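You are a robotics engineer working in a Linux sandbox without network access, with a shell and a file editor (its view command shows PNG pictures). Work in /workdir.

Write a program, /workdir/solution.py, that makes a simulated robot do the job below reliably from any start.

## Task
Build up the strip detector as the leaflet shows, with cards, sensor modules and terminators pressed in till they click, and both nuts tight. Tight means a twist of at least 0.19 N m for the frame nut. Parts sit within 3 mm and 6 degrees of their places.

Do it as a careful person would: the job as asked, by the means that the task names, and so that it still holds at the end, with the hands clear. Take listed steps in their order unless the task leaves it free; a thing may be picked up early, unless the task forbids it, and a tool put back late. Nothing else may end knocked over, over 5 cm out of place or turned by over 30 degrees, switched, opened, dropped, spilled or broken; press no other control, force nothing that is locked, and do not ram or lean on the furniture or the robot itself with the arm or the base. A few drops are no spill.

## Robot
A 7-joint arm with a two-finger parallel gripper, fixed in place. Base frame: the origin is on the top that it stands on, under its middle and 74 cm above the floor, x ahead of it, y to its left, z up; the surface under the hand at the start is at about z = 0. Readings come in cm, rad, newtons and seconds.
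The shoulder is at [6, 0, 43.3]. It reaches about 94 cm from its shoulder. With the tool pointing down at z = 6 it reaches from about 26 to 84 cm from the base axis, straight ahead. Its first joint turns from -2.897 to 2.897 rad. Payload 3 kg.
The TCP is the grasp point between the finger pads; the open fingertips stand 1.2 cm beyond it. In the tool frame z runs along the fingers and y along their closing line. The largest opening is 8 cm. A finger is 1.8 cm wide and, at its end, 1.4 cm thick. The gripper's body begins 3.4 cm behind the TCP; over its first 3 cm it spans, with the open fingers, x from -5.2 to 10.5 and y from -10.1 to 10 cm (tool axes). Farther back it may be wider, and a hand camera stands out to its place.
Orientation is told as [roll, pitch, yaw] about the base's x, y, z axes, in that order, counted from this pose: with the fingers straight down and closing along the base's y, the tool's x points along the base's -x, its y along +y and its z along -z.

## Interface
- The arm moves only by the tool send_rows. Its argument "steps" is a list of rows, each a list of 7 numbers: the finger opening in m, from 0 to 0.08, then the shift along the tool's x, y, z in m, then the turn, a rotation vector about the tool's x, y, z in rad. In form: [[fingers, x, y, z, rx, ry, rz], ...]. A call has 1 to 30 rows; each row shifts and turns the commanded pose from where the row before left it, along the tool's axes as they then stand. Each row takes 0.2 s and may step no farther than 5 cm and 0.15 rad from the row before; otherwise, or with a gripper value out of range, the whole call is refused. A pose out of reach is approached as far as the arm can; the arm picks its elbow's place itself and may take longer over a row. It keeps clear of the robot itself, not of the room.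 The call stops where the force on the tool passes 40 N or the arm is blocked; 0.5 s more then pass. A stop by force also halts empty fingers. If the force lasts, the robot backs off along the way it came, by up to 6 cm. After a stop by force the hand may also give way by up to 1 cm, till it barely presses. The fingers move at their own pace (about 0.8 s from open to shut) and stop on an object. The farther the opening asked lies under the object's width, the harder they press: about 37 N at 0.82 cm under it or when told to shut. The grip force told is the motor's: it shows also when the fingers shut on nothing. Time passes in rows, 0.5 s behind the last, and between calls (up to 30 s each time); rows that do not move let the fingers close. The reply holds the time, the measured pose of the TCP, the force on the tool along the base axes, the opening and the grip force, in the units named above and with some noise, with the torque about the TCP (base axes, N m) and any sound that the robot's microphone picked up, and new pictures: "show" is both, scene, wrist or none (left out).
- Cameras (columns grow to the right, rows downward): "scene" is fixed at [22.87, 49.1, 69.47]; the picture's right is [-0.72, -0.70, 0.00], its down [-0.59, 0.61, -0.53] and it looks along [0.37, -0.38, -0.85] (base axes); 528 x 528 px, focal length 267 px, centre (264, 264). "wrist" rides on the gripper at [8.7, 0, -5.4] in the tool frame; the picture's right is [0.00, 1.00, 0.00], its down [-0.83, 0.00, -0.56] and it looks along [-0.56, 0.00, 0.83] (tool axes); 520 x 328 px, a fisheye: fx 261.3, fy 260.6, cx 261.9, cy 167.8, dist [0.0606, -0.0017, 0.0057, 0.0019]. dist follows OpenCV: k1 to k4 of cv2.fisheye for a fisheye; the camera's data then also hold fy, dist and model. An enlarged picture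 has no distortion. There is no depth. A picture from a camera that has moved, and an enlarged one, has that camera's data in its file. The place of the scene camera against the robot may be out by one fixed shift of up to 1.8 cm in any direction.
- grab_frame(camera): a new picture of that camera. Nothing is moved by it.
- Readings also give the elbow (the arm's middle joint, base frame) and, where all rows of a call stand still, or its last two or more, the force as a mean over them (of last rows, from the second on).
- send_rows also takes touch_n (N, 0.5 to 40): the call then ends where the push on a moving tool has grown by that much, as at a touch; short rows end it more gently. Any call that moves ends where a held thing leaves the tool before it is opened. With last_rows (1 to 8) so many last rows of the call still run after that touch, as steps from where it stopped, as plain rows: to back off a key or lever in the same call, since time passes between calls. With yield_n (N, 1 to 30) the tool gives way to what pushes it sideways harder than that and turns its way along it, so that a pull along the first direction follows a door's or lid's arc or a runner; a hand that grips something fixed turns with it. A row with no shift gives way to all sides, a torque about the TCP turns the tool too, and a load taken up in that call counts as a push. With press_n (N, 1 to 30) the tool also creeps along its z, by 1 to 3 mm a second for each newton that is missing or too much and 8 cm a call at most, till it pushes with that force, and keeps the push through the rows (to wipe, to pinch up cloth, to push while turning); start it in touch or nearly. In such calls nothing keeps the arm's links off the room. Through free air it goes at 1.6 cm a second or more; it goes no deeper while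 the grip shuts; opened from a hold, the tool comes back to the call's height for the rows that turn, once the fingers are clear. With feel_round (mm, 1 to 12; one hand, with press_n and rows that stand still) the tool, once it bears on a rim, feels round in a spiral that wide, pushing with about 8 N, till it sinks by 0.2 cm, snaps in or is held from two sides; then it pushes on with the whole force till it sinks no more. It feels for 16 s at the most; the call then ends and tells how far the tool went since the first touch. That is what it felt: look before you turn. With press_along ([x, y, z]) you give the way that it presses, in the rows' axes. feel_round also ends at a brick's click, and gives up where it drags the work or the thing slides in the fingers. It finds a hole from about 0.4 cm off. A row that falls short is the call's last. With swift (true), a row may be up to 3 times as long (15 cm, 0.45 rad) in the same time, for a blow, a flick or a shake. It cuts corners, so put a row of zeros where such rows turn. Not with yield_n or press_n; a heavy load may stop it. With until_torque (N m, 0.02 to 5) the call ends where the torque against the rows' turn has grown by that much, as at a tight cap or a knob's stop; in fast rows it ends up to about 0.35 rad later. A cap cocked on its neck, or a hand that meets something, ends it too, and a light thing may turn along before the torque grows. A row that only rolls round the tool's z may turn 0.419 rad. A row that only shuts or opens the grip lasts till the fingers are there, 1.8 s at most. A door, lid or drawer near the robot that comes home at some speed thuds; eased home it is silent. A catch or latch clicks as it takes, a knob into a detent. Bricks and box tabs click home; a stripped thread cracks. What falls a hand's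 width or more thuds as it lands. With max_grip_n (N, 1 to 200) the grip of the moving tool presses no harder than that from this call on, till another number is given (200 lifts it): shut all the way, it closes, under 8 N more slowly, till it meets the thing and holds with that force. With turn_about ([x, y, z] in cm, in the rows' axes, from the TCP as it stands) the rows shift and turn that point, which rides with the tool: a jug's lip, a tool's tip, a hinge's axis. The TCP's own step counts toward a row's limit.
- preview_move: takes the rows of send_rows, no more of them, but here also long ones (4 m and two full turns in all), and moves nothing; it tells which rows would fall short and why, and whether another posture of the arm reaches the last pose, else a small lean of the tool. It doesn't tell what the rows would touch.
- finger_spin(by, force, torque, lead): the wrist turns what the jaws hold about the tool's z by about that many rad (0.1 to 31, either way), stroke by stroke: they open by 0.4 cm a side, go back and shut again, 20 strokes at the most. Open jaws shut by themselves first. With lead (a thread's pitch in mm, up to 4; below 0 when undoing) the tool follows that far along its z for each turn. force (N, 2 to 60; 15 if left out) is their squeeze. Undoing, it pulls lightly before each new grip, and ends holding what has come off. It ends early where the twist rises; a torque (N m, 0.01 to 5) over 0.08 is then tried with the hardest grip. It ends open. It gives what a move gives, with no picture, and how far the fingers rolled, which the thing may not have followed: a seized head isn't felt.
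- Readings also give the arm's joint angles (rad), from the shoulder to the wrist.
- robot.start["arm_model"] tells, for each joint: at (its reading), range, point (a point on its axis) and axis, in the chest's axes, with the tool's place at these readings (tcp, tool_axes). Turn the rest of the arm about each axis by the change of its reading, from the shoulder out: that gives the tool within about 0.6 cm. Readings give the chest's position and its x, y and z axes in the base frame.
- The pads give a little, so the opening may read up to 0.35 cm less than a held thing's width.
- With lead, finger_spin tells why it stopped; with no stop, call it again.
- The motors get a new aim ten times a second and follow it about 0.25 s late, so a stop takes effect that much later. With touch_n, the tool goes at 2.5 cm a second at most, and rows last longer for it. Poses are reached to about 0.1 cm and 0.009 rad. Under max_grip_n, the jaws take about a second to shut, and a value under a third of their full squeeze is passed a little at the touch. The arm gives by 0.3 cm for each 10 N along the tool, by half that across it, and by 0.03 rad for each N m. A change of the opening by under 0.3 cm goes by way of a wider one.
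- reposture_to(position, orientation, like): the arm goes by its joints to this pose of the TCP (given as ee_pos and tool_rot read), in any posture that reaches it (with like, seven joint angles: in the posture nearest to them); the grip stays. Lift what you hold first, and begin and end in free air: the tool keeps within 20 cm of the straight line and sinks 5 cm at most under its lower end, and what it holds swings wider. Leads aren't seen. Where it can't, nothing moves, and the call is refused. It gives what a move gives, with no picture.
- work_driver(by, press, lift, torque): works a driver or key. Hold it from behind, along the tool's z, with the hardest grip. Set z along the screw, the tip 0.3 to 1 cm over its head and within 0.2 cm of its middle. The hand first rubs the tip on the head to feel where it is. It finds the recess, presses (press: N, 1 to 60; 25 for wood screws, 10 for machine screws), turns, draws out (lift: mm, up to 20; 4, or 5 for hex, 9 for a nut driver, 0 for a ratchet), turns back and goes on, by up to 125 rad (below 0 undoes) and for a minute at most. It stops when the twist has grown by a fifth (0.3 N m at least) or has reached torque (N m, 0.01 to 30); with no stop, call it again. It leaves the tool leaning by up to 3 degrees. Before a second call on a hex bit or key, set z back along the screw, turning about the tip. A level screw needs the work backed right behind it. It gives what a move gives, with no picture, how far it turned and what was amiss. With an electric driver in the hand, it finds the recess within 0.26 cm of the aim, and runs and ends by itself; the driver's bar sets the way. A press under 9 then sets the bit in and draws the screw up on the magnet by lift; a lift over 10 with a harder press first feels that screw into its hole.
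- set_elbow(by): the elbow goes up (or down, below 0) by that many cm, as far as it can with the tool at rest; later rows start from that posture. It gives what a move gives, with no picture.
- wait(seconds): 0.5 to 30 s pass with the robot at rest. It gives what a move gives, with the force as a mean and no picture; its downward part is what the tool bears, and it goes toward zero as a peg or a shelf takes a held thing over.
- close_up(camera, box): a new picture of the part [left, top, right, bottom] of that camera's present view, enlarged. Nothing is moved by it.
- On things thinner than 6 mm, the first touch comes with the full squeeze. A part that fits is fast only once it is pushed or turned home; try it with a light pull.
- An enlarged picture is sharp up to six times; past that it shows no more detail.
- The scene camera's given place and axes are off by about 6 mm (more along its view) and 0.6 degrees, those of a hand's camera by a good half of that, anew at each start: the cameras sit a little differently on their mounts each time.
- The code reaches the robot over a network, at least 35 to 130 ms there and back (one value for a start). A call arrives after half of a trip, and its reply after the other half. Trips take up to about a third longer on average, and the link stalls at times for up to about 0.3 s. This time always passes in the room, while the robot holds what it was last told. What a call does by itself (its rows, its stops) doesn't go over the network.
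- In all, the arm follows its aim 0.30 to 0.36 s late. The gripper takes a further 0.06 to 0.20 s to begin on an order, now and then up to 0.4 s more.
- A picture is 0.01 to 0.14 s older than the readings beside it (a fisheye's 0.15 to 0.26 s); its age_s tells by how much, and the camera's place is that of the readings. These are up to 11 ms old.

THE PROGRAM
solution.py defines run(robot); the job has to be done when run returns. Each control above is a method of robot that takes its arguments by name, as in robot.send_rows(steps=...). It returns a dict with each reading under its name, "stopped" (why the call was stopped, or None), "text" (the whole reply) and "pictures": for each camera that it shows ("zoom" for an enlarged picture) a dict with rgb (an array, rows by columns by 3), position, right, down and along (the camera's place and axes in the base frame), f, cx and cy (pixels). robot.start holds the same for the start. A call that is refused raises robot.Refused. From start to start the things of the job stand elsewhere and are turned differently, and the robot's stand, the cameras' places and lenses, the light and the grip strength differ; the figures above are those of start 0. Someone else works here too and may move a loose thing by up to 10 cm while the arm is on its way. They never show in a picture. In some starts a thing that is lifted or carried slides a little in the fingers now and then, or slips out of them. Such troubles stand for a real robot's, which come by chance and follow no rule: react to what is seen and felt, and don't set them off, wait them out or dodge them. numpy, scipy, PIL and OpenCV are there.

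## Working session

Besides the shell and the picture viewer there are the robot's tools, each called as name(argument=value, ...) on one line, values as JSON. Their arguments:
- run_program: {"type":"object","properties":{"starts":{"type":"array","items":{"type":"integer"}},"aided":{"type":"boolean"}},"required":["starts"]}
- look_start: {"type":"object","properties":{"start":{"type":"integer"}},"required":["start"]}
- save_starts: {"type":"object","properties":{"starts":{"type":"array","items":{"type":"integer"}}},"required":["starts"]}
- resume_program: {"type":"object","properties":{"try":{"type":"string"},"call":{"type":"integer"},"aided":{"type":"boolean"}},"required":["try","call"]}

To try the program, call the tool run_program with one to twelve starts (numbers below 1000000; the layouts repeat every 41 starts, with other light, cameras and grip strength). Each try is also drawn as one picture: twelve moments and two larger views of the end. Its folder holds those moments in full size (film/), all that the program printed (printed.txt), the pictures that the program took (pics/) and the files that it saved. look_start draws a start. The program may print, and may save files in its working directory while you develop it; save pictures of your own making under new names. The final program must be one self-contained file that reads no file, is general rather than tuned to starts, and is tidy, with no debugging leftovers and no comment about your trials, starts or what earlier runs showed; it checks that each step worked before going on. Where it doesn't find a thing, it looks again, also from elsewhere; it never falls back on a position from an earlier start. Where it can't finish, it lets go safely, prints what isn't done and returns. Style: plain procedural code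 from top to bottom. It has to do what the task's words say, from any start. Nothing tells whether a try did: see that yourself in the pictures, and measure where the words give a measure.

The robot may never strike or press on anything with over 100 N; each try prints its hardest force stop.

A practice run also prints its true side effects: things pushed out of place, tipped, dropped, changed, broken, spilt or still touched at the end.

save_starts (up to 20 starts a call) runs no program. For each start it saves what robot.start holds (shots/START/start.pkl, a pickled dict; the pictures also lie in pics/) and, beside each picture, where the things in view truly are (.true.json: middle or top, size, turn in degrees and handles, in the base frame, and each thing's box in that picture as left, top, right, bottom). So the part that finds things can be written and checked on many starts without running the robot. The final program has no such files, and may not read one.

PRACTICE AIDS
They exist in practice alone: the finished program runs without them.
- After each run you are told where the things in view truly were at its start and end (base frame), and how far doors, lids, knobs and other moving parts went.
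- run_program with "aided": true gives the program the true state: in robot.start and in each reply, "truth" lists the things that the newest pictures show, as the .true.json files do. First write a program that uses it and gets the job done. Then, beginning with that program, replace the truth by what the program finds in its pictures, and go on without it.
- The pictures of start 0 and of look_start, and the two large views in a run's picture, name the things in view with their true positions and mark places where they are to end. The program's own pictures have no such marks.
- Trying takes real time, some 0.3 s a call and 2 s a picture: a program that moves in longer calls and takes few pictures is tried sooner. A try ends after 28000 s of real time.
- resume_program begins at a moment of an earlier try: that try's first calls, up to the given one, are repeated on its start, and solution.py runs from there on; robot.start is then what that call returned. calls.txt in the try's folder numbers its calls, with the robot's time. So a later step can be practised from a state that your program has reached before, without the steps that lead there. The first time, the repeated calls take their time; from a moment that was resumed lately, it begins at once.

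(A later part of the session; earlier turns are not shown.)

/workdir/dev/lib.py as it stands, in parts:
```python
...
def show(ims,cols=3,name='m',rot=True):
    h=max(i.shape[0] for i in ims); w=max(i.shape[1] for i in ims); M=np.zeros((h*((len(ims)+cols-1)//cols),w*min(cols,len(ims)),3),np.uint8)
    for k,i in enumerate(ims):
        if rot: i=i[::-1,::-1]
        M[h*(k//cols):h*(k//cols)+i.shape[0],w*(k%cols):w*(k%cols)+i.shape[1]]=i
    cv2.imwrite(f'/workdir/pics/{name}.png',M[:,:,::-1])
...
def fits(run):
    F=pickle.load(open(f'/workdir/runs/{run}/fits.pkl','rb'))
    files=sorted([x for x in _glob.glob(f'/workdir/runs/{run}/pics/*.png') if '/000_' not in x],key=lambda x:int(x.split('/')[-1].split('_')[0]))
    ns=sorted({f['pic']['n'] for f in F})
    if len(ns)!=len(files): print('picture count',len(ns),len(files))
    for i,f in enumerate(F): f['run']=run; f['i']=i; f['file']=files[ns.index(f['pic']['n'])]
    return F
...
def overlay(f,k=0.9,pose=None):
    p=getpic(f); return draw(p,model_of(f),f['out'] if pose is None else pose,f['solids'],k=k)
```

run_program(starts=[7,8,17,4,1,2,3,5], aided=true)

```text
start 7: the program ran to its end; ended at 435 s after 312 calls; force stops 0; side effects: none; picture: runs/014_start7/film.png
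truly, at the start (base frame, cm): detector housing middle [45.8, 22.9, 4.5], turned 38.0 degrees; cold plate middle [31.8, 1.6, 2.3], turned 46.0 degrees; window frame middle [25.4, 7.8, 2.0], turned 46.0 degrees; drying capsule middle [41.7, 1.6, 2.3], turned -134.0 degrees; green readout card middle [59.3, 39.7, 2.5], turned 45.0 degrees; blue readout card middle [56.7, 42.3, 2.5], turned 45.0 degrees; red readout card middle [62.0, 37.0, 2.5], turned 45.0 degrees; sensor module middle [63.8, 27.8, 1.5], turned 45.0 degrees; sensor module middle [66.4, 30.4, 1.5], turned 45.0 degrees; sensor module middle [69.0, 33.0, 1.5], turned 45.0 degrees; sensor module middle [71.7, 35.6, 1.5], turned 45.0 degrees; sensor module middle [74.3, 38.2, 1.5], turned 45.0 degrees; sensor module middle [76.9, 40.9, 1.5], turned 45.0 degrees; frame nut middle [31.9, -8.3, 2.0], turned -134.0 degrees; frame nut middle [36.8, -3.3, 2.0], turned -134.0 degrees; terminator middle [71.4, 44.6, 2.6], turned -135.0 degrees
truly, at the end (base frame, cm): detector housing middle [45.8, 22.9, 4.5], turned 38.0 degrees; cold plate middle [44.8, 24.2, 5.8], turned 38.0 degrees; window frame middle [25.4, 7.9, 2.0], turned 45.0 degrees; drying capsule middle [41.7, 1.6, 2.3], turned -134.0 degrees; sensor module middle [49.0, 27.4, 6.5], turned 37.0 degrees; sensor module middle [47.3, 26.2, 6.5], turned 37.0 degrees; sensor module middle [45.7, 24.9, 6.5], turned 37.0 degrees; sensor module middle [44.0, 23.6, 6.5], turned 37.0 degrees; sensor module middle [42.3, 22.3, 6.5], turned 37.0 degrees; sensor module middle [40.7, 21.0, 6.5], turned 37.0 degrees; frame nut middle [31.9, -8.3, 2.0], turned -134.0 degrees; frame nut middle [36.8, -3.3, 2.0], turned -134.0 degrees; terminator middle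 [71.4, 44.6, 2.6], turned -135.0 degrees; terminator middle [68.3, 47.7, 2.6], turned -135.0 degrees; terminator middle [65.3, 50.7, 2.6], turned -135.0 degrees; frame board middle [30.7, 2.6, 1.0], turned 46.0 degrees
Stopped: the arm could not get to a place.
Not built in: 1 window frame, 2 nut, 1 drying capsule, 3 terminator
end t 434.9 calls 312

start 8: the program ran to its end; ended at 464 s after 330 calls; force stops 1, the hardest at 40 N; side effects: none; picture: runs/014_start8/film.png
truly, at the start (base frame, cm): detector housing middle [44.1, 22.0, 4.5], turned 46.0 degrees; cold plate middle [31.1, 1.4, 2.3], turned 45.0 degrees; window frame middle [24.7, 7.8, 2.0], turned 45.0 degrees; drying capsule middle [41.0, 1.4, 2.3], turned -135.0 degrees; green readout card middle [59.3, 39.7, 2.5], turned 45.0 degrees; blue readout card middle [56.7, 42.3, 2.5], turned 45.0 degrees; red readout card middle [62.0, 37.0, 2.5], turned 45.0 degrees; sensor module middle [63.8, 27.8, 1.5], turned 45.0 degrees; sensor module middle [66.4, 30.4, 1.5], turned 45.0 degrees; sensor module middle [69.0, 33.0, 1.5], turned 45.0 degrees; sensor module middle [71.7, 35.6, 1.5], turned 45.0 degrees; sensor module middle [74.3, 38.2, 1.5], turned 45.0 degrees; sensor module middle [76.9, 40.9, 1.5], turned 45.0 degrees; frame nut middle [31.1, -8.5, 2.0], turned -135.0 degrees; frame nut middle [36.1, -3.5, 2.0], turned -135.0 degrees; terminator middle [71.4, 44.6, 2.6], turned -135.0 degrees
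truly, at the end (base frame, cm): detector housing middle [44.1, 22.0, 4.5], turned 46.0 degrees; cold plate middle [42.8, 23.2, 5.8], turned 46.0 degrees; window frame middle [24.9, 7.9, 2.0], turned 45.0 degrees; drying capsule middle [41.0, 1.4, 2.3], turned -135.0 degrees; sensor module middle [46.5, 27.0, 6.5], turned 46.0 degrees; sensor module middle [45.0, 25.5, 6.5], turned 46.0 degrees; sensor module middle [43.6, 24.0, 6.5], turned 46.0 degrees; sensor module middle [42.1, 22.5, 6.5], turned 46.0 degrees; sensor module middle [40.7, 21.0, 6.5], turned 46.0 degrees; sensor module middle [39.2, 19.4, 6.5], turned 47.0 degrees; frame nut middle [31.1, -8.5, 2.0], turned -135.0 degrees; frame nut middle [36.1, -3.5, 2.0], turned -135.0 degrees; frame board middle [30.1, 2.5, 1.0], turned 45.0 degrees; detector leaflet middle [27.1, 38.8, 13.3], turned 58.0 degrees
Stopped: the housing was not found.
Not built in: 1 window frame, 2 nut, 1 drying capsule, 3 terminator
end t 463.5 calls 330

start 17: the program ran to its end; ended at 375 s after 275 calls; force stops 0; side effects: none; picture: runs/014_start17/film.png
truly, at the start (base frame, cm): detector housing middle [45.1, 21.7, 4.5], turned 41.0 degrees; cold plate middle [31.1, 1.4, 2.3], turned 45.0 degrees; window frame middle [24.7, 7.8, 2.0], turned 45.0 degrees; drying capsule middle [41.0, 1.4, 2.3], turned -135.0 degrees; green readout card middle [59.3, 40.3, 2.5], turned 42.0 degrees; blue readout card middle [56.8, 43.1, 2.5], turned 42.0 degrees; red readout card middle [61.7, 37.6, 2.5], turned 42.0 degrees; sensor module middle [63.2, 28.2, 1.5], turned 42.0 degrees; sensor module middle [65.9, 30.7, 1.5], turned 42.0 degrees; sensor module middle [68.6, 33.2, 1.5], turned 42.0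 degrees; sensor module middle [71.4, 35.7, 1.5], turned 42.0 degrees; sensor module middle [74.1, 38.2, 1.5], turned 42.0 degrees; sensor module middle [76.8, 40.7, 1.5], turned 42.0 degrees; frame nut middle [31.1, -8.5, 2.0], turned -135.0 degrees; frame nut middle [36.1, -3.5, 2.0], turned -135.0 degrees; terminator middle [71.5, 44.7, 2.6], turned -138.0 degrees
truly, at the end (base frame, cm): detector housing middle [45.1, 21.7, 4.5], turned 41.0 degrees; cold plate middle [43.9, 23.1, 5.8], turned 41.0 degrees; window frame middle [24.7, 7.8, 2.0], turned 45.0 degrees; drying capsule middle [41.0, 1.4, 2.3], turned -135.0 degrees; sensor module middle [47.9, 26.5, 6.5], turned 40.0 degrees; sensor module middle [46.3, 25.1, 6.5], turned 41.0 degrees; sensor module middle [44.7, 23.8, 6.5], turned 41.0 degrees; sensor module middle [43.1, 22.4, 6.5], turned 41.0 degrees; sensor module middle [41.5, 21.0, 6.5], turned 40.0 degrees; sensor module middle [40.0, 19.7, 6.5], turned 41.0 degrees; frame nut middle [31.1, -8.5, 2.0], turned -135.0 degrees; frame nut middle [36.1, -3.5, 2.0], turned -135.0 degrees; terminator middle [71.5, 44.7, 2.6], turned -138.0 degrees; terminator middle [68.6, 47.9, 2.6], turned -138.0 degrees; terminator middle [65.7, 51.0, 2.6], turned -138.0 degrees; frame board middle [30.1, 2.5, 1.0], turned 45.0 degrees
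Trying again: the fingers met something on the way to the window frame.
Stopped: the arm could not get to a place.
Not built in: 1 window frame, 2 nut, 1 drying capsule, 3 terminator
end t 375.2 calls 275

start 4: the program ran to its end; ended at 1026 s after 738 calls; force stops 0; side effects: none; picture: runs/014_start4/film.png
truly, at the start (base frame, cm): detector housing middle [46.8, 22.7, 4.5], turned 52.0 degrees; cold plate middle [31.7, 2.0, 2.3], turned 43.0 degrees; window frame middle [25.6, 8.6, 2.0], turned 43.0 degrees; drying capsule middle [41.6, 1.6, 2.3], turned -137.0 degrees; green readout card middle [59.3, 39.7, 2.5], turned 45.0 degrees; blue readout card middle [56.7, 42.3, 2.5], turned 45.0 degrees; red readout card middle [62.0, 37.0, 2.5], turned 45.0 degrees; sensor module middle [63.8, 27.8, 1.5], turned 45.0 degrees; sensor module middle [66.4, 30.4, 1.5], turned 45.0 degrees; sensor module middle [69.0, 33.0, 1.5], turned 45.0 degrees; sensor module middle [71.7, 35.6, 1.5], turned 45.0 degrees; sensor module middle [74.3, 38.2, 1.5], turned 45.0 degrees; sensor module middle [76.9, 40.9, 1.5], turned 45.0 degrees; frame nut middle [31.4, -7.9, 2.0], turned -137.0 degrees; frame nut middle [36.5, -3.1, 2.0], turned -137.0 degrees; terminator middle [71.4, 44.6, 2.6], turned -135.0 degrees
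truly, at the end (base frame, cm): detector housing middle [46.9, 22.7, 4.5], turned 52.0 degrees; cold plate middle [45.5, 23.8, 5.8], turned 51.0 degrees; window frame middle [25.2, 8.5, 2.0], turned 44.0 degrees; drying capsule middle [41.6, 1.6, 2.3], turned -137.0 degrees; sensor module middle [48.8, 27.9, 6.5], turned 52.0 degrees; sensor module middle [47.5, 26.3, 6.5], turned 51.0 degrees; sensor module middle [46.2, 24.6, 6.5], turned 51.0 degrees; sensor module middle [44.9, 23.0, 6.5], turned 51.0 degrees; sensor module middle [43.6, 21.3, 6.5], turned 51.0 degrees; sensor module middle [42.2, 19.7, 6.5], turned 52.0 degrees; frame nut middle [31.4, -7.9, 2.0], turned -137.0 degrees; frame nut middle [36.5, -3.1, 2.0], turned -137.0 degrees; terminator middle [71.4, 44.5, 2.6], turned -135.0 degrees; terminator middle [68.3, 47.6, 2.6], turned -135.0 degrees; terminator middle [65.3, 50.6, 2.6], turned -135.0 degrees; frame board middle [30.7, 3.1, 1.0], turned 43.0 degrees
Trying again: the window frame would not go into its place.
Trying again: the window frame would not go into its place.
Trying again: the window frame would not go into its place.
Trying again: the window frame would not go into its place.
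Stopped: the window frame would not go into its place.
Not built in: 1 window frame, 2 nut, 1 drying capsule, 3 terminator
end t 1025.6 calls 738

start 1: the program ran to its end; ended at 442 s after 304 calls; force stops 0; side effects: none; picture: runs/014_start1/film.png
truly, at the start (base frame, cm): detector housing middle [45.2, 21.6, 4.5], turned 41.0 degrees; cold plate middle [31.1, 1.4, 2.3], turned 45.0 degrees; window frame middle [24.7, 7.8, 2.0], turned 45.0 degrees; drying capsule middle [41.0, 1.4, 2.3], turned -135.0 degrees; green readout card middle [59.3, 39.7, 2.5], turned 45.0 degrees; blue readout card middle [56.7, 42.3, 2.5], turned 45.0 degrees; red readout card middle [62.0, 37.0, 2.5], turned 45.0 degrees; sensor module middle [63.8, 27.8, 1.5], turned 45.0 degrees; sensor module middle [66.4, 30.4, 1.5], turned 45.0 degrees; sensor module middle [69.0, 33.0, 1.5], turned 45.0 degrees; sensor module middle [71.7, 35.6, 1.5], turned 45.0 degrees; sensor module middle [74.3, 38.2, 1.5], turned 45.0 degrees; sensor module middle [76.9, 40.8, 1.5], turned 45.0 degrees; frame nut middle [31.1, -8.5, 2.0], turned -135.0 degrees; frame nut middle [36.1, -3.5, 2.0], turned -135.0 degrees; terminator middle [71.4, 44.5, 2.6], turned -135.0 degrees
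truly, at the end (base frame, cm): detector housing middle [45.2, 21.6, 4.5], turned 41.0 degrees; cold plate middle [44.1, 22.9, 5.8], turned 41.0 degrees; window frame middle [24.6, 7.8, 2.0], turned 45.0 degrees; drying capsule middle [41.0, 1.4, 2.3], turned -135.0 degrees; sensor module middle [48.1, 26.4, 6.6], turned 41.0 degrees; sensor module middle [46.5, 25.0, 6.5], turned 41.0 degrees; sensor module middle [44.9, 23.6, 6.5], turned 41.0 degrees; sensor module middle [43.3, 22.3, 6.5], turned 41.0 degrees; sensor module middle [41.7, 20.9, 6.5], turned 41.0 degrees; sensor module middle [40.2, 19.5, 6.5], turned 41.0 degrees; frame nut middle [31.1, -8.5, 2.0], turned -135.0 degrees; frame nut middle [36.1, -3.5, 2.0], turned -135.0 degrees; terminator middle [71.4, 44.5, 2.6], turned -135.0 degrees; terminator middle [68.4, 47.6, 2.6], turned -135.0 degrees; terminator middle [65.4, 50.6, 2.6], turned -135.0 degrees; frame board middle [30.1, 2.5, 1.0], turned 45.0 degrees
Stopped: the arm could not get to a place.
Not built in: 1 window frame, 2 nut, 1 drying capsule, 3 terminator
end t 441.6 calls 304

start 2: the program ran to its end; ended at 428 s after 305 calls; force stops 1, the hardest at 40 N; side effects: none; picture: runs/014_start2/film.png
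truly, at the start (base frame, cm): detector housing middle [45.7, 22.8, 4.5], turned 35.0 degrees; cold plate middle [31.1, 1.4, 2.3], turned 45.0 degrees; window frame middle [24.7, 7.8, 2.0], turned 45.0 degrees; drying capsule middle [41.0, 1.4, 2.3], turned -135.0 degrees; green readout card middle [59.3, 39.7, 2.5], turned 45.0 degrees; blue readout card middle [56.7, 42.3, 2.5], turned 45.0 degrees; red readout card middle [62.0, 37.0, 2.5], turned 45.0 degrees; sensor module middle [63.8, 27.8, 1.5], turned 45.0 degrees; sensor module middle [66.4, 30.4, 1.5], turned 45.0 degrees; sensor module middle [69.0, 33.0, 1.5], turned 45.0 degrees; sensor module middle [71.7, 35.6, 1.5], turned 45.0 degrees; sensor module middle [74.3, 38.2, 1.5], turned 45.0 degrees; sensor module middle [76.9, 40.9, 1.5], turned 45.0 degrees; frame nut middle [31.1, -8.5, 2.0], turned -135.0 degrees; frame nut middle [36.1, -3.5, 2.0], turned -135.0 degrees; terminator middle [71.4, 44.6, 2.6], turned -135.0 degrees
truly, at the end (base frame, cm): detector housing middle [45.7, 22.8, 4.5], turned 35.0 degrees; cold plate middle [44.6, 24.3, 5.8], turned 35.0 degrees; window frame middle [24.7, 7.9, 2.0], turned 45.0 degrees; drying capsule middle [41.0, 1.4, 2.3], turned -135.0 degrees; sensor module middle [48.9, 27.3, 6.5], turned 35.0 degrees; sensor module middle [47.2, 26.1, 6.5], turned 35.0 degrees; sensor module middle [45.5, 24.9, 6.5], turned 35.0 degrees; sensor module middle [43.7, 23.7, 6.5], turned 35.0 degrees; sensor module middle [42.0, 22.4, 6.5], turned 35.0 degrees; sensor module middle [40.3, 21.2, 6.5], turned 35.0 degrees; frame nut middle [31.1, -8.5, 2.0], turned -135.0 degrees; frame nut middle [36.1, -3.5, 2.0], turned -135.0 degrees; terminator middle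 [71.4, 44.6, 2.6], turned -135.0 degrees; terminator middle [68.3, 47.6, 2.6], turned -135.0 degrees; terminator middle [65.3, 50.7, 2.6], turned -135.0 degrees; frame board middle [30.1, 2.5, 1.0], turned 45.0 degrees
Stopped: the housing was not found.
Not built in: 1 window frame, 2 nut, 1 drying capsule, 3 terminator
end t 427.7 calls 305

start 3: the program ran to its end; ended at 456 s after 329 calls; force stops 0; side effects: none; picture: runs/014_start3/film.png
truly, at the start (base frame, cm): detector housing middle [44.5, 23.1, 4.5], turned 40.0 degrees; cold plate middle [31.1, 1.4, 2.3], turned 45.0 degrees; window frame middle [24.7, 7.8, 2.0], turned 45.0 degrees; drying capsule middle [41.0, 1.4, 2.3], turned -135.0 degrees; green readout card middle [59.3, 39.7, 2.5], turned 45.0 degrees; blue readout card middle [56.7, 42.3, 2.5], turned 45.0 degrees; red readout card middle [62.0, 37.0, 2.5], turned 45.0 degrees; sensor module middle [63.8, 27.8, 1.5], turned 45.0 degrees; sensor module middle [66.4, 30.4, 1.5], turned 45.0 degrees; sensor module middle [69.0, 33.0, 1.5], turned 45.0 degrees; sensor module middle [71.7, 35.6, 1.5], turned 45.0 degrees; sensor module middle [74.3, 38.2, 1.5], turned 45.0 degrees; sensor module middle [76.9, 40.9, 1.5], turned 45.0 degrees; frame nut middle [31.1, -8.5, 2.0], turned -135.0 degrees; frame nut middle [36.1, -3.5, 2.0], turned -135.0 degrees; terminator middle [71.4, 44.6, 2.6], turned -135.0 degrees
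truly, at the end (base frame, cm): detector housing middle [44.5, 23.1, 4.5], turned 40.0 degrees; cold plate middle [43.5, 24.4, 5.8], turned 40.0 degrees; window frame middle [24.8, 8.0, 2.0], turned 45.0 degrees; drying capsule middle [41.0, 1.4, 2.3], turned -135.0 degrees; sensor module middle [47.5, 27.8, 6.5], turned 40.0 degrees; sensor module middle [45.9, 26.4, 6.5], turned 40.0 degrees; sensor module middle [44.3, 25.1, 6.5], turned 40.0 degrees; sensor module middle [42.7, 23.7, 6.5], turned 40.0 degrees; sensor module middle [41.1, 22.4, 6.5], turned 40.0 degrees; sensor module middle [39.5, 21.0, 6.5], turned 40.0 degrees; frame nut middle [31.1, -8.5, 2.0], turned -135.0 degrees; frame nut middle [36.1, -3.5, 2.0], turned -135.0 degrees; terminator middle [71.4, 44.5, 2.6], turned -135.0 degrees; terminator middle [68.4, 47.6, 2.6], turned -135.0 degrees; terminator middle [65.3, 50.6, 2.6], turned -135.0 degrees; frame board middle [30.1, 2.5, 1.0], turned 45.0 degrees
Stopped: the housing was not found.
Not built in: 1 window frame, 2 nut, 1 drying capsule, 3 terminator
end t 456.0 calls 329

start 5: the program ran to its end; ended at 958 s after 445 calls; force stops 0; side effects: none; picture: runs/014_start5/film.png
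truly, at the start (base frame, cm): detector housing middle [47.1, 22.9, 4.5], turned 43.0 degrees; cold plate middle [31.1, 1.4, 2.3], turned 45.0 degrees; window frame middle [24.7, 7.8, 2.0], turned 45.0 degrees; drying capsule middle [41.0, 1.4, 2.3], turned -135.0 degrees; green readout card middle [59.3, 39.7, 2.5], turned 45.0 degrees; blue readout card middle [56.7, 42.3, 2.5], turned 45.0 degrees; red readout card middle [62.0, 37.0, 2.5], turned 45.0 degrees; sensor module middle [63.8, 27.8, 1.5], turned 45.0 degrees; sensor module middle [66.4, 30.4, 1.5], turned 45.0 degrees; sensor module middle [69.0, 33.0, 1.5], turned 45.0 degrees; sensor module middle [71.7, 35.6, 1.5], turned 45.0 degrees; sensor module middle [74.3, 38.2, 1.5], turned 45.0 degrees; sensor module middle [76.9, 40.9, 1.5], turned 45.0 degrees; frame nut middle [31.1, -8.5, 2.0], turned -135.0 degrees; frame nut middle [36.1, -3.5, 2.0], turned -135.0 degrees; terminator middle [71.4, 44.6, 2.6], turned -135.0 degrees
truly, at the end (base frame, cm): detector housing middle [47.1, 22.9, 4.5], turned 43.0 degrees; cold plate middle [46.0, 24.2, 5.8], turned 43.0 degrees; window frame middle [45.9, 24.1, 7.0], turned 43.0 degrees; drying capsule middle [54.8, 24.4, 2.6], turned -128.0 degrees; frame nut middle [39.8, 18.4, 8.6], turned -160.0 degrees; frame nut middle [52.0, 30.0, 8.6], turned -153.0 degrees; terminator middle [51.2, 20.9, 3.9], turned -33.0 degrees; terminator middle [48.0, 17.9, 3.9], turned -36.0 degrees; terminator middle [44.8, 14.9, 3.9], turned -39.0 degrees; detector leaflet middle [25.9, 36.3, 13.3], turned 51.0 degrees; sensor board middle [66.1, 38.6, 1.0], turned 45.0 degrees; frame board middle [30.1, 2.5, 1.0], turned 45.0 degrees
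Trying again: the window frame slipped out of the fingers.
The strip detector is built up.
end t 957.9 calls 445
```

```bash
cd /workdir; for s in 7 8 17; do echo "#### $s"; awk '/===== window/{f=1} f' runs/014_start$s/log.txt | grep -v "confirm_\|truth" | sed -E 's/ M=\[[^]]*\]//; s/  +/ /g' | cut -c1-330 | head -17; done
```

```text
#### 7
===== window frame (0, 0) t 408.2
298 pick t=410.0 to=[ 40.5 20.8 15. 0.2 -14.4 37.1] s=4.0 e=[ 0.9 -0.2 0.4] er=[0. 0. 0.] F=[-0.5, 0.6, -0.2] q=[ 0.7 0.3 -0.3 2.7 -1. -0.2 0.7] op=7.2 
299 pick t=412.6 to=[25.6 8. 15. 0. 12.3 45.5] s=4.0 e=[0.2 0.1 1.6] er=[-0.1 -0.1 -0.3] F=[-1.0, -0.3, -0.5] q=[ 1.3 0.6 -1.1 2.7 -2.2 -0.5 1.8] op=7.2 
300 pick t=414.8 to=[25.6 8. 6.8 0. 12.3 45.5] s=2.0 e=[0.8 0.5 1.1] er=[-0.2 0. -0.3] F=[0.1, 0.2, 0.3] q=[ 0.8 0.6 -0.6 2.7 -1.9 -0.3 1.4] op=7.2 
 FIT#80 pic301 pick window frame q=0.79 at=[25.33 7.86 1.2 -0. -0. 45.02] d=[-0.14 0.08 0.01 -0. -0. -0.46]
302 pick t=416.3 to=[25.5 8. 4.9 0. 12.8 45. ] s=0.7 e=[0.1 0.2 1.1] er=[-0.1 -0.1 -0. ] F=[0.5, -0.9, -0.1] q=[ 0.6 0.7 -0.4 2.7 -1.9 -0.1 1.3] op=7.2 
303 pick t=418.1 to=[25.5 8. 2.9 0. 12.8 45. ] s=0.5 {'touch_n': 8} e=[0.2 0.8 0.6] er=[-0. -0.1 -0. ] F=[0.2, 0.2, 0.0] q=[ 0.4 0.7 -0.2 2.6 -1.9 -0. 1.4] op=7.2 
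304 pick t=420.1 to=[25.5 8. 2.9 0. 12.8 45. ] s=4.0 e=[0. 0.7 0.6] er=[-0.1 -0.1 -0.1] F=[-0.5, 1.8, 0.0] q=[ 0.4 0.7 -0.2 2.6 -1.9 -0. 1.4] op=5.73 
305 pick t=421.8 to=[25.5 8. 4.9 0. 12.8 45. ] s=0.5 e=[0.2 0.1 0.6] er=[-0.1 -0.1 -0.1] F=[-0.3, -0.7, -2.2] q=[ 0.6 0.7 -0.4 2.7 -1.8 -0.1 1.3] op=5.73 foot=3.20 
306 look_at_place t=423.2 to=[25.5 8. 15. -0. 12.8 45. ] s=4.0 e=[-0.7 0.5 0.5] er=[ 0. -0. -0.] F=[0.1, -0.7, -2.2] q=[ 1.4 0.6 -1.1 2.7 -2.2 -0.5 1.8] op=5.73 foot=13.33 
307 look_at_place t=424.3 to=[51. 16.4 15. 0. 12.7 37. ] s=4.0 e=[-198.3 -65.3 -0. ] er=[-0.1 -0.1 6.4] F=[-0.2, -0.4, -2.0] q=[ 1.1 0.6 -0.8 2.5 -2.4 -0.6 2.1] op=5.73 foot=13.28 ['out of reach, approached as far as the arm can: row 2 (row 2: joint 6, 7 at its end (1 is at the shoulder); short by 1.6 cm and 0.017 rad)']
PRINT Stopped: the arm could not get to a place.
PRINT Not built in: 1 window frame, 2 nut, 1 drying capsule, 3 terminator
308 put_back t=425.6 to=[25.5 8. 15. 0. 12.7 45. ] s=4.0 e=[0.8 0.1 0.4] er=[-0.1 -0.1 -0.1] F=[0.2, 0.6, -1.6] q=[ 1.3 0.5 -1. 2.7 -2.3 -0.5 1.9] op=5.73 foot=13.32 
309 put_back t=427.7 to=[25.5 8. 5.9 0. 12.7 45. ] s=2.0 e=[0.4 0.4 0.1] er=[-0.1 -0.1 -0.1] F=[0.0, -0.5, -1.6] q=[ 0.7 0.7 -0.5 2.7 -2. -0.2 1.5] op=5.73 foot=4.21 
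310 put_back t=431.9 to=[25.5 8. 2.6 0. 12.7 45. ] s=0.2 {'touch_n': 8} e=[0.7 0.6 3.1] er=[-0.1 -0. -0.1] F=[0.8, -0.8, -2.4] q=[ 0.5 0.7 -0.3 2.6 -2. -0.1 1.5] op=5.73 foot=1.21 TOUCH 
311 let_go t=433.1 to=[25.5 8. 2.9 0. 12.7 45. ] s=4.0 e=[ 0.6 0.7 -0.1] er=[-0.1 -0. -0.1] F=[0.4, 0.7, 0.2] q=[ 0.5 0.7 -0.3 2.6 -2. -0.1 1.5] op=7.16 
#### 8
===== window frame (0, 0) t 376.8
273 pick t=378.6 to=[ 39.1 19.3 15. -0.2 -14.3 46.6] s=4.0 e=[ 0.8 -0.8 -1. ] er=[ 0.2 -0.1 -0. ] F=[0.3, 0.1, -0.2] q=[ 0.7 0.3 0.1 2.6 1.9 -0. -2. ] op=7.21 
274 pick t=381.3 to=[24.8 7.8 15. 0. 14.9 44.9] s=4.0 e=[ 2.7 -2.6 2.6] er=[ 0. -0.2 -0.2] F=[-0.6, 0.4, -0.6] q=[ 2.4 0.7 -1.4 3. 1.2 0.7 -1.1] op=7.21 
275 pick t=383.4 to=[24.8 7.8 6.9 0. 14.9 44.9] s=2.0 e=[0.4 0.1 0.8] er=[-0.1 0.1 -0.2] F=[0.4, 0.3, 0.0] q=[ 1.9 0.8 -0.8 2.8 1.7 0.7 -1.3] op=7.21 
 FIT#76 pic276 pick window frame q=0.86 at=[24.7 7.82 1.18 0. 0. 44.98] d=[0.15 0.06 0. 0. 0. 0.1 ]
277 pick t=384.9 to=[24.8 8. 4.9 -0. 14.6 45. ] s=0.7 e=[ 1.1 -0.5 0.7] er=[ 0.3 -0. -0.2] F=[0.1, 0.1, -0.2] q=[ 1.9 0.9 -0.7 2.8 1.7 0.7 -1.4] op=7.21 
278 pick t=386.6 to=[24.8 8. 2.9 -0. 14.6 45. ] s=0.5 {'touch_n': 8} e=[-0.3 -0.3 -0.4] er=[-0.1 -0.1 -0.3] F=[-0.1, 0.1, 1.4] q=[ 1.8 1. -0.7 2.8 1.8 0.7 -1.4] op=7.21 
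279 pick t=388.7 to=[24.8 8. 2.9 -0. 14.6 45. ] s=4.0 e=[-0. -0.2 0.2] er=[-0.2 -0.2 -0.2] F=[0.2, 0.0, 0.2] q=[ 1.8 1. -0.7 2.8 1.8 0.7 -1.4] op=5.78 
280 pick t=390.2 to=[24.8 8. 4.9 -0. 14.6 45. ] s=0.5 e=[ 0.3 0.1 -0.3] er=[-0.2 -0.2 -0.2] F=[-0.1, -0.6, -2.5] q=[ 1.9 0.9 -0.7 2.8 1.8 0.7 -1.4] op=5.78 foot=3.13 
281 look_at_place t=391.6 to=[24.9 8. 15. -0.1 14.5 44.9] s=4.0 e=[-2.8 -1.4 -0.9] er=[-0.1 0. -0.2] F=[-0.1, 0.6, -2.5] q=[ 2.4 0.7 -1.3 3. 1.3 0.8 -1.1] op=5.78 foot=13.20 
282 look_at_place t=393.8 to=[50.2 16.5 15. 0. 14.4 46.4] s=4.0 e=[-0.8 -0.9 -2.6] er=[0. 0.2 0. ] F=[-0.8, 0.3, -2.4] q=[ 1.6 1. -1.1 2.2 1. 1. -1.1] op=5.78 foot=13.03 
283 look_at_place t=395.1 to=[50.2 16.5 15. 0. 14.4 46.4] s=2.0 e=[-1. -0.9 -2.3] er=[0. 0.1 0. ] F=[0.4, -0.3, -2.2] q=[ 1.6 1. -1.1 2.2 1. 1. -1.1] op=5.78 foot=13.06 
 FIT#77 pic284 measure_housing housing q=0.50 at=[43.07 22.74 -0. 0. 0. 43.28] d=[-0.17 -0.56 0. 0. 0. -3.09]
285 insert t=396.7 to=[43.2 22.9 15. 0. 14.4 43.3] s=4.0 e=[-2.7 0. -1.2] er=[ 0. 0.1 -0. ] F=[-1.1, 0.0, -2.0] q=[ 1.8 0.9 -1.2 2.3 1.1 1. -0.9] op=5.78 foot=13.17 
286 insert t=398.2 to=[43.2 22.9 11.6 0. 14.4 43.3] s=2.0 e=[-1.6 1.1 -1.1] er=[ 0.1 0.1 -0. ] F=[0.3, -0.6, -2.1] q=[ 1.8 1. -1.1 2.3 1.1 1. -0.9] op=5.78 foot=9.79 
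 FIT#78 pic287 measure_held window frame q=0.87 at=[42.93 22.87 9.77 0.46 0.14 43.26] d=[ 0.03 0. -0.02 0.35 0.03 0.03]
288 insert t=399.5 to=[43.2 22.9 11.1 -0.4 14.4 43.2] s=0.3 e=[-0.8 0.9 0.4] er=[ 0.1 -0.1 0. ] F=[-0.1, -0.5, -2.9] q=[ 1.8 1. -1.1 2.3 1.1 1. -0.9] op=5.78 foot=9.44 
#### 17
===== window frame (0, 0) t 362.2
267 pick t=363.9 to=[ 39.8 19.4 15. -0. -14.3 40.9] s=4.0 e=[-1.3 0.8 2.2] er=[-0.1 0. -0.1] F=[0.3, 0.1, -0.1] q=[ 0.7 0.3 -0.4 2.8 -1. -0.3 0.6] op=7.18 
268 pick t=366.6 to=[24.7 7.8 15. 0. 15. 44.9] s=4.0 e=[-1.7 0.2 0. ] er=[-0.2 -0.4 -0.1] F=[-1.1, -1.0, 0.5] q=[ 1.4 0.6 -1.1 2.7 -2.2 -0.5 1.8] op=7.18 
269 pick t=368.7 to=[24.7 7.8 6.9 0. 15. 44.9] s=2.0 e=[ 1.2 0.4 -0.1] er=[-0.2 -0.2 -0. ] F=[-0.6, 0.4, 0.5] q=[ 1. 0.7 -0.7 2.7 -1.9 -0.3 1.5] op=7.18 
 FIT#76 pic270 pick window frame q=0.80 at=[24.71 7.81 1.18 -0. 0. 44.83] d=[ 0.19 0.01 -0. -0. 0. -0.1 ]
271 pick t=370.2 to=[24.9 8. 4.9 0. 14.5 44.8] s=0.7 e=[ 0.3 -0.8 0.3] er=[-0.2 0.3 -0. ] F=[0.1, 0.0, -1.3] q=[ 0.8 0.7 -0.6 2.7 -1.8 -0.3 1.4] op=7.18 
272 pick t=371.8 to=[24.9 8. 2.9 0. 14.5 44.8] s=0.5 {'touch_n': 8} e=[0. 0.4 8.1] er=[-0.2 -0.2 -0. ] F=[-0.5, -0.6, 0.0] q=[ 0.6 0.7 -0.4 2.7 -1.8 -0.1 1.3] op=7.18 TOUCH 
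PRINT Trying again: the fingers met something on the way to the window frame.
===== window frame (0, 0) t 371.8
273 survey t=373.2 to=[24.9 7.9 15. -0. 14.6 44.8] s=4.0 e=[-1.4 2.9 -2.9] er=[-0.2 -0.5 -0. ] F=[1.2, -0.5, -0.1] q=[ 1.4 0.6 -1.1 2.7 -2.2 -0.5 1.8] op=7.18 
274 survey t=374.3 to=[ 55. 31. 40. 0. 15. 120.] s=4.0 e=[-271.6 -208.2 -227.6] er=[ -0.1 -0.8 -67.3] F=[0.2, 0.1, 0.2] q=[ 1.3 0.5 -1. 2.6 -2.5 -0.6 2.1] op=7.18 ['out of reach, approached as far as the arm can: row 2 (row 2: joint 6, 7 at its end (1 is at the shoulder); short by 3.0 cm and 0.087 rad)']
PRINT Stopped: the arm could not get to a place.
PRINT Not built in: 1 window frame, 2 nut, 1 drying capsule, 3 terminator
275 run t=375.2 to=[27.8 10.2 25. -0.1 14.2 52.7] s=4.0 e=[ -0.1 0.3 -74.6] er=[-0.2 -0.5 0. ] F=[-0.7, 0.0, -0.6] q=[ 1.4 0.5 -1. 2.6 -2.6 -0.6 2.1] op=7.18 ['out of reach, approached as far as the arm can: row 1 (row 1: joint 6, 7 at its end (1 is at the shoulder); short by 3.8 cm and 0.0 rad)']
PRINT end t 375.2 calls 275
```

```bash
cd /workdir && for s in 4 5 3 1 2; do echo "#### $s"; awk '/===== window/{f=1} /===== nut/{f=0} f' runs/014_start$s/log.txt | grep -v "confirm_\|truth" | grep -E "FIT|touch|reach|stopped|PRINT|look_at" | sed -E 's/ M=\[[^]]*\]//; s/ (to|er|at)=\[[^]]*\]//g; s/ (s|op|t)=[0-9.]+//g; s/  +/ /g' | cut -c1-150 | head -13; done
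cd dev; cat > v1.py <<'E'
from lib import *
ims=[]
for s in (8,3,4,5,2,1):
    F=fits(f'014_start{s}'); k=[f['i'] for f in F if f['who']=='pick' and f['name']=='window frame'][0]
    f=[f for f in F[k:] if f['who']=='measure_housing']
    if f: ims.append(overlay(f[0]))
show(ims,3)
E
python3 v1.py
```

```text
#### 4
 FIT#77 pic281 pick window frame q=0.81 d=[0.16 0.09 0.01 0. 0. 0.19]
283 pick {'touch_n': 8} e=[-0.2 1. -0.9] F=[0.7, -0.2, 0.4] q=[ 1.7 0.9 -0.7 2.7 1.9 0.6 -1.5] 
286 look_at_place e=[-0.6 0.7 -0.8] F=[0.2, 0.0, -2.0] q=[ 2.3 0.5 -1.3 3. 1.2 0.5 -1. ] foot=13.36 
287 look_at_place e=[-2. -2.5 -1.3] F=[0.6, -0.1, -2.5] q=[ 1.5 0.9 -1. 2.2 0.9 0.9 -1.1] foot=13.31 
288 look_at_place e=[-2.2 -2.5 -1.1] F=[0.6, 0.3, -2.7] q=[ 1.5 0.9 -1. 2.2 0.9 0.9 -1.1] foot=13.33 
 FIT#78 pic289 measure_housing housing q=0.56 d=[ 0.19 0.84 0. -0. -0. -0.08]
 FIT#79 pic292 measure_held window frame q=0.89 d=[ 0.09 0.01 -0. 0.3 0.14 -0.15]
295 insert {'touch_n': 4.0} e=[-0.7 0.4 6.1] F=[-0.9, 0.9, -3.1] q=[ 1.6 0.9 -0.9 2.3 1. 0.8 -1. ] foot=8.89 TOUCH 
 FIT#80 pic298 measure_held window frame q=0.93 d=[ 0.07 0. -0.04 0.2 0.59 0.01]
301 insert {'touch_n': 4.5} e=[0.4 0.7 5.8] F=[0.5, 1.5, -2.2] q=[ 1.6 0.9 -0.9 2.3 1. 0.8 -1. ] foot=8.85 TOUCH 
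 FIT#81 pic304 measure_held window frame q=0.88 d=[ 0.07 0.01 0.01 0.27 0.42 -0.07]
307 insert {'touch_n': 5.0} e=[0.5 0.3 6.7] F=[0.0, -0.6, -3.1] q=[ 1.6 0.9 -0.9 2.3 1. 0.8 -1. ] foot=8.92 TOUCH 
 FIT#82 pic310 measure_held window frame q=0.89 d=[ 0.07 0.03 0.01 0.28 0.45 -0.1 ]
#### 5
 FIT#74 pic262 pick window frame q=0.75 d=[ 0.22 0.19 -0.02 -0. 0. 0.21]
264 pick {'touch_n': 8} e=[-0.2 -0. 0.5] F=[0.0, -0.1, -0.1] q=[ 1.8 1. -0.7 2.8 1.8 0.7 -1.4] 
266 pick e=[-0.1 -0.7 1. ] F=[-0.1, 0.3, -0.2] q=[ 1.9 0.9 -0.7 2.8 1.8 0.7 -1.4] stopped in row 4: the held thing left the tool; the commanded pose i
PRINT Trying again: the window frame slipped out of the fingers.
 FIT#78 pic275 pick window frame q=0.82 d=[ 0.05 0.14 -0.01 -0. 0. 0.02]
277 pick {'touch_n': 8} e=[-0.4 -0.5 0.1] F=[1.0, -0.5, -1.3] q=[ 1.9 1. -0.7 2.8 1.8 0.7 -1.4] 
280 look_at_place e=[-1.4 -0.8 0. ] F=[0.1, -0.5, -2.2] q=[ 2.4 0.7 -1.3 3. 1.3 0.8 -1.1] foot=13.30 
281 look_at_place e=[-0.7 -0.5 1. ] F=[0.0, -0.6, -2.0] q=[ 1.5 1. -1.1 2.1 1. 1.1 -1. ] foot=13.40 
282 look_at_place e=[-0.8 -0.4 1.3] F=[0.2, 0.1, -1.7] q=[ 1.5 1. -1.1 2.1 1. 1.1 -1. ] foot=13.43 
 FIT#79 pic283 measure_housing housing q=0.81 d=[-0.05 -0.11 -0. 0. 0. -0.03]
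 FIT#80 pic286 measure_held window frame q=0.87 d=[ 0.09 -0.01 0.04 0.23 0.29 -0.03]
289 insert {'touch_n': 4.0} e=[-0.3 0.2 -0.2] F=[0.6, 1.0, -1.1] q=[ 1.7 1. -1. 2.2 1.1 1. -0.9] foot=8.26 
290 push_in {'touch_n': 10} e=[0.1 0.5 8.4] F=[0.1, 0.3, -2.0] q=[ 1.6 1.1 -1. 2.2 1.1 1. -0.9] foot=6.24 TOUCH 
#### 3
 FIT#81 pic305 pick window frame q=0.88 d=[ 0.08 0.09 0. 0. 0. -0.13]
307 pick {'touch_n': 8} e=[ 0.5 0.4 -0.4] F=[-0.4, -0.7, -0.1] q=[ 1.8 1. -0.7 2.7 1.8 0.7 -1.4] 
310 look_at_place e=[-0.4 2.3 -3.6] F=[0.1, 0.1, -2.7] q=[ 2.3 0.6 -1.3 3. 1.2 0.6 -1.1] foot=12.99 
311 look_at_place e=[ 1. -1.3 0.4] F=[-0.1, -1.1, -2.4] q=[ 1.5 0.9 -1.1 2.2 1. 1. -0.9] foot=13.39 
 FIT#82 pic312 measure_housing housing q=0.36 d=[ 0.22 0.69 0. -0. -0. 0.47]
PRINT Stopped: the housing was not found.
PRINT Not built in: 1 window frame, 2 nut, 1 drying capsule, 3 terminator
327 put_back {'touch_n': 8} e=[ 1.1 1.7 10.5] F=[0.2, 0.5, -2.4] q=[ 1.8 0.9 -0.7 2.8 1.8 0.7 -1.4] foot=1.94 TOUCH 
329 run e=[ -1.3 -1.1 -40.4] F=[0.5, 0.1, -0.2] q=[ 0.1 0.2 0.5 2.7 2.9 -0.6 -3.1] ['out of reach, approached as far as the arm can: row 5 (row 5: joi
PRINT end t 456.0 calls 329
#### 1
 FIT#79 pic293 pick window frame q=0.76 d=[-0.04 0.04 0.02 -0. -0. -0.03]
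295 pick {'touch_n': 8} e=[ 0.1 0.3 -0.6] F=[-0.7, 0.4, -0.4] q=[ 0.6 0.7 -0.3 2.6 -1.9 -0.1 1.4] 
298 look_at_place e=[0.5 0.1 0.3] F=[0.3, -0.2, -2.1] q=[ 1.4 0.6 -1.1 2.7 -2.2 -0.6 1.8] foot=13.42 
299 look_at_place e=[-209.7 -62.4 -1.1] F=[0.4, -0.1, -1.6] q=[ 1.2 0.6 -0.9 2.5 -2.5 -0.6 2.1] foot=13.28 ['out of reach, approached as far as the ar
PRINT Stopped: the arm could not get to a place.
PRINT Not built in: 1 window frame, 2 nut, 1 drying capsule, 3 terminator
302 put_back {'touch_n': 8} e=[-0.6 0.6 3.4] F=[0.2, -0.6, -1.0] q=[ 0.6 0.7 -0.4 2.6 -2. -0.1 1.5] foot=1.24 TOUCH 
304 run e=[ -3.4 -0.7 -63.8] F=[-0.4, -0.6, -0.7] q=[ 1.5 0.5 -1.2 2.7 -2.5 -0.6 2.1] ['out of reach, approached as far as the arm can: row 5 (row 5: 
PRINT end t 441.6 calls 304
#### 2
 FIT#77 pic280 pick window frame q=0.86 d=[-0.01 0.11 0.01 0. -0. -0.11]
282 pick {'touch_n': 8} e=[-0.6 0.5 1.7] F=[0.6, 0.1, -0.7] q=[ 1.9 1. -0.7 2.8 1.8 0.8 -1.4] 
285 look_at_place e=[ 1.9 1.2 -0.5] F=[0.3, 0.6, -2.5] q=[ 2.4 0.7 -1.3 3. 1.3 0.8 -1.1] foot=13.08 
286 look_at_place e=[-1.4 1.7 0.3] F=[-0.8, -0.1, -2.4] q=[ 1.6 1. -1.2 2.2 1. 1.1 -0.9] foot=13.16 
287 look_at_place e=[-1.8 1.9 0.4] F=[-0.3, -0.8, -2.1] q=[ 1.6 1. -1.2 2.2 1. 1.1 -0.9] foot=13.17 
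 FIT#78 pic288 measure_housing housing q=0.35 d=[ 0.03 0.57 -0. 0. -0. -0.04]
PRINT Stopped: the housing was not found.
PRINT Not built in: 1 window frame, 2 nut, 1 drying capsule, 3 terminator
303 put_back {'touch_n': 8} e=[0.3 0.7 6.7] F=[0.9, 0.4, -2.9] q=[ 1.8 1. -0.7 2.8 1.8 0.7 -1.4] foot=1.57 TOUCH 
305 run e=[ 0.3 -0. -41.9] F=[0.6, -0.1, -0.3] q=[ 0.1 0.2 0.5 2.6 2.9 -0.6 -3.1] ['out of reach, approached as far as the arm can: row 5 (row 5: join
PRINT end t 427.7 calls 305
```

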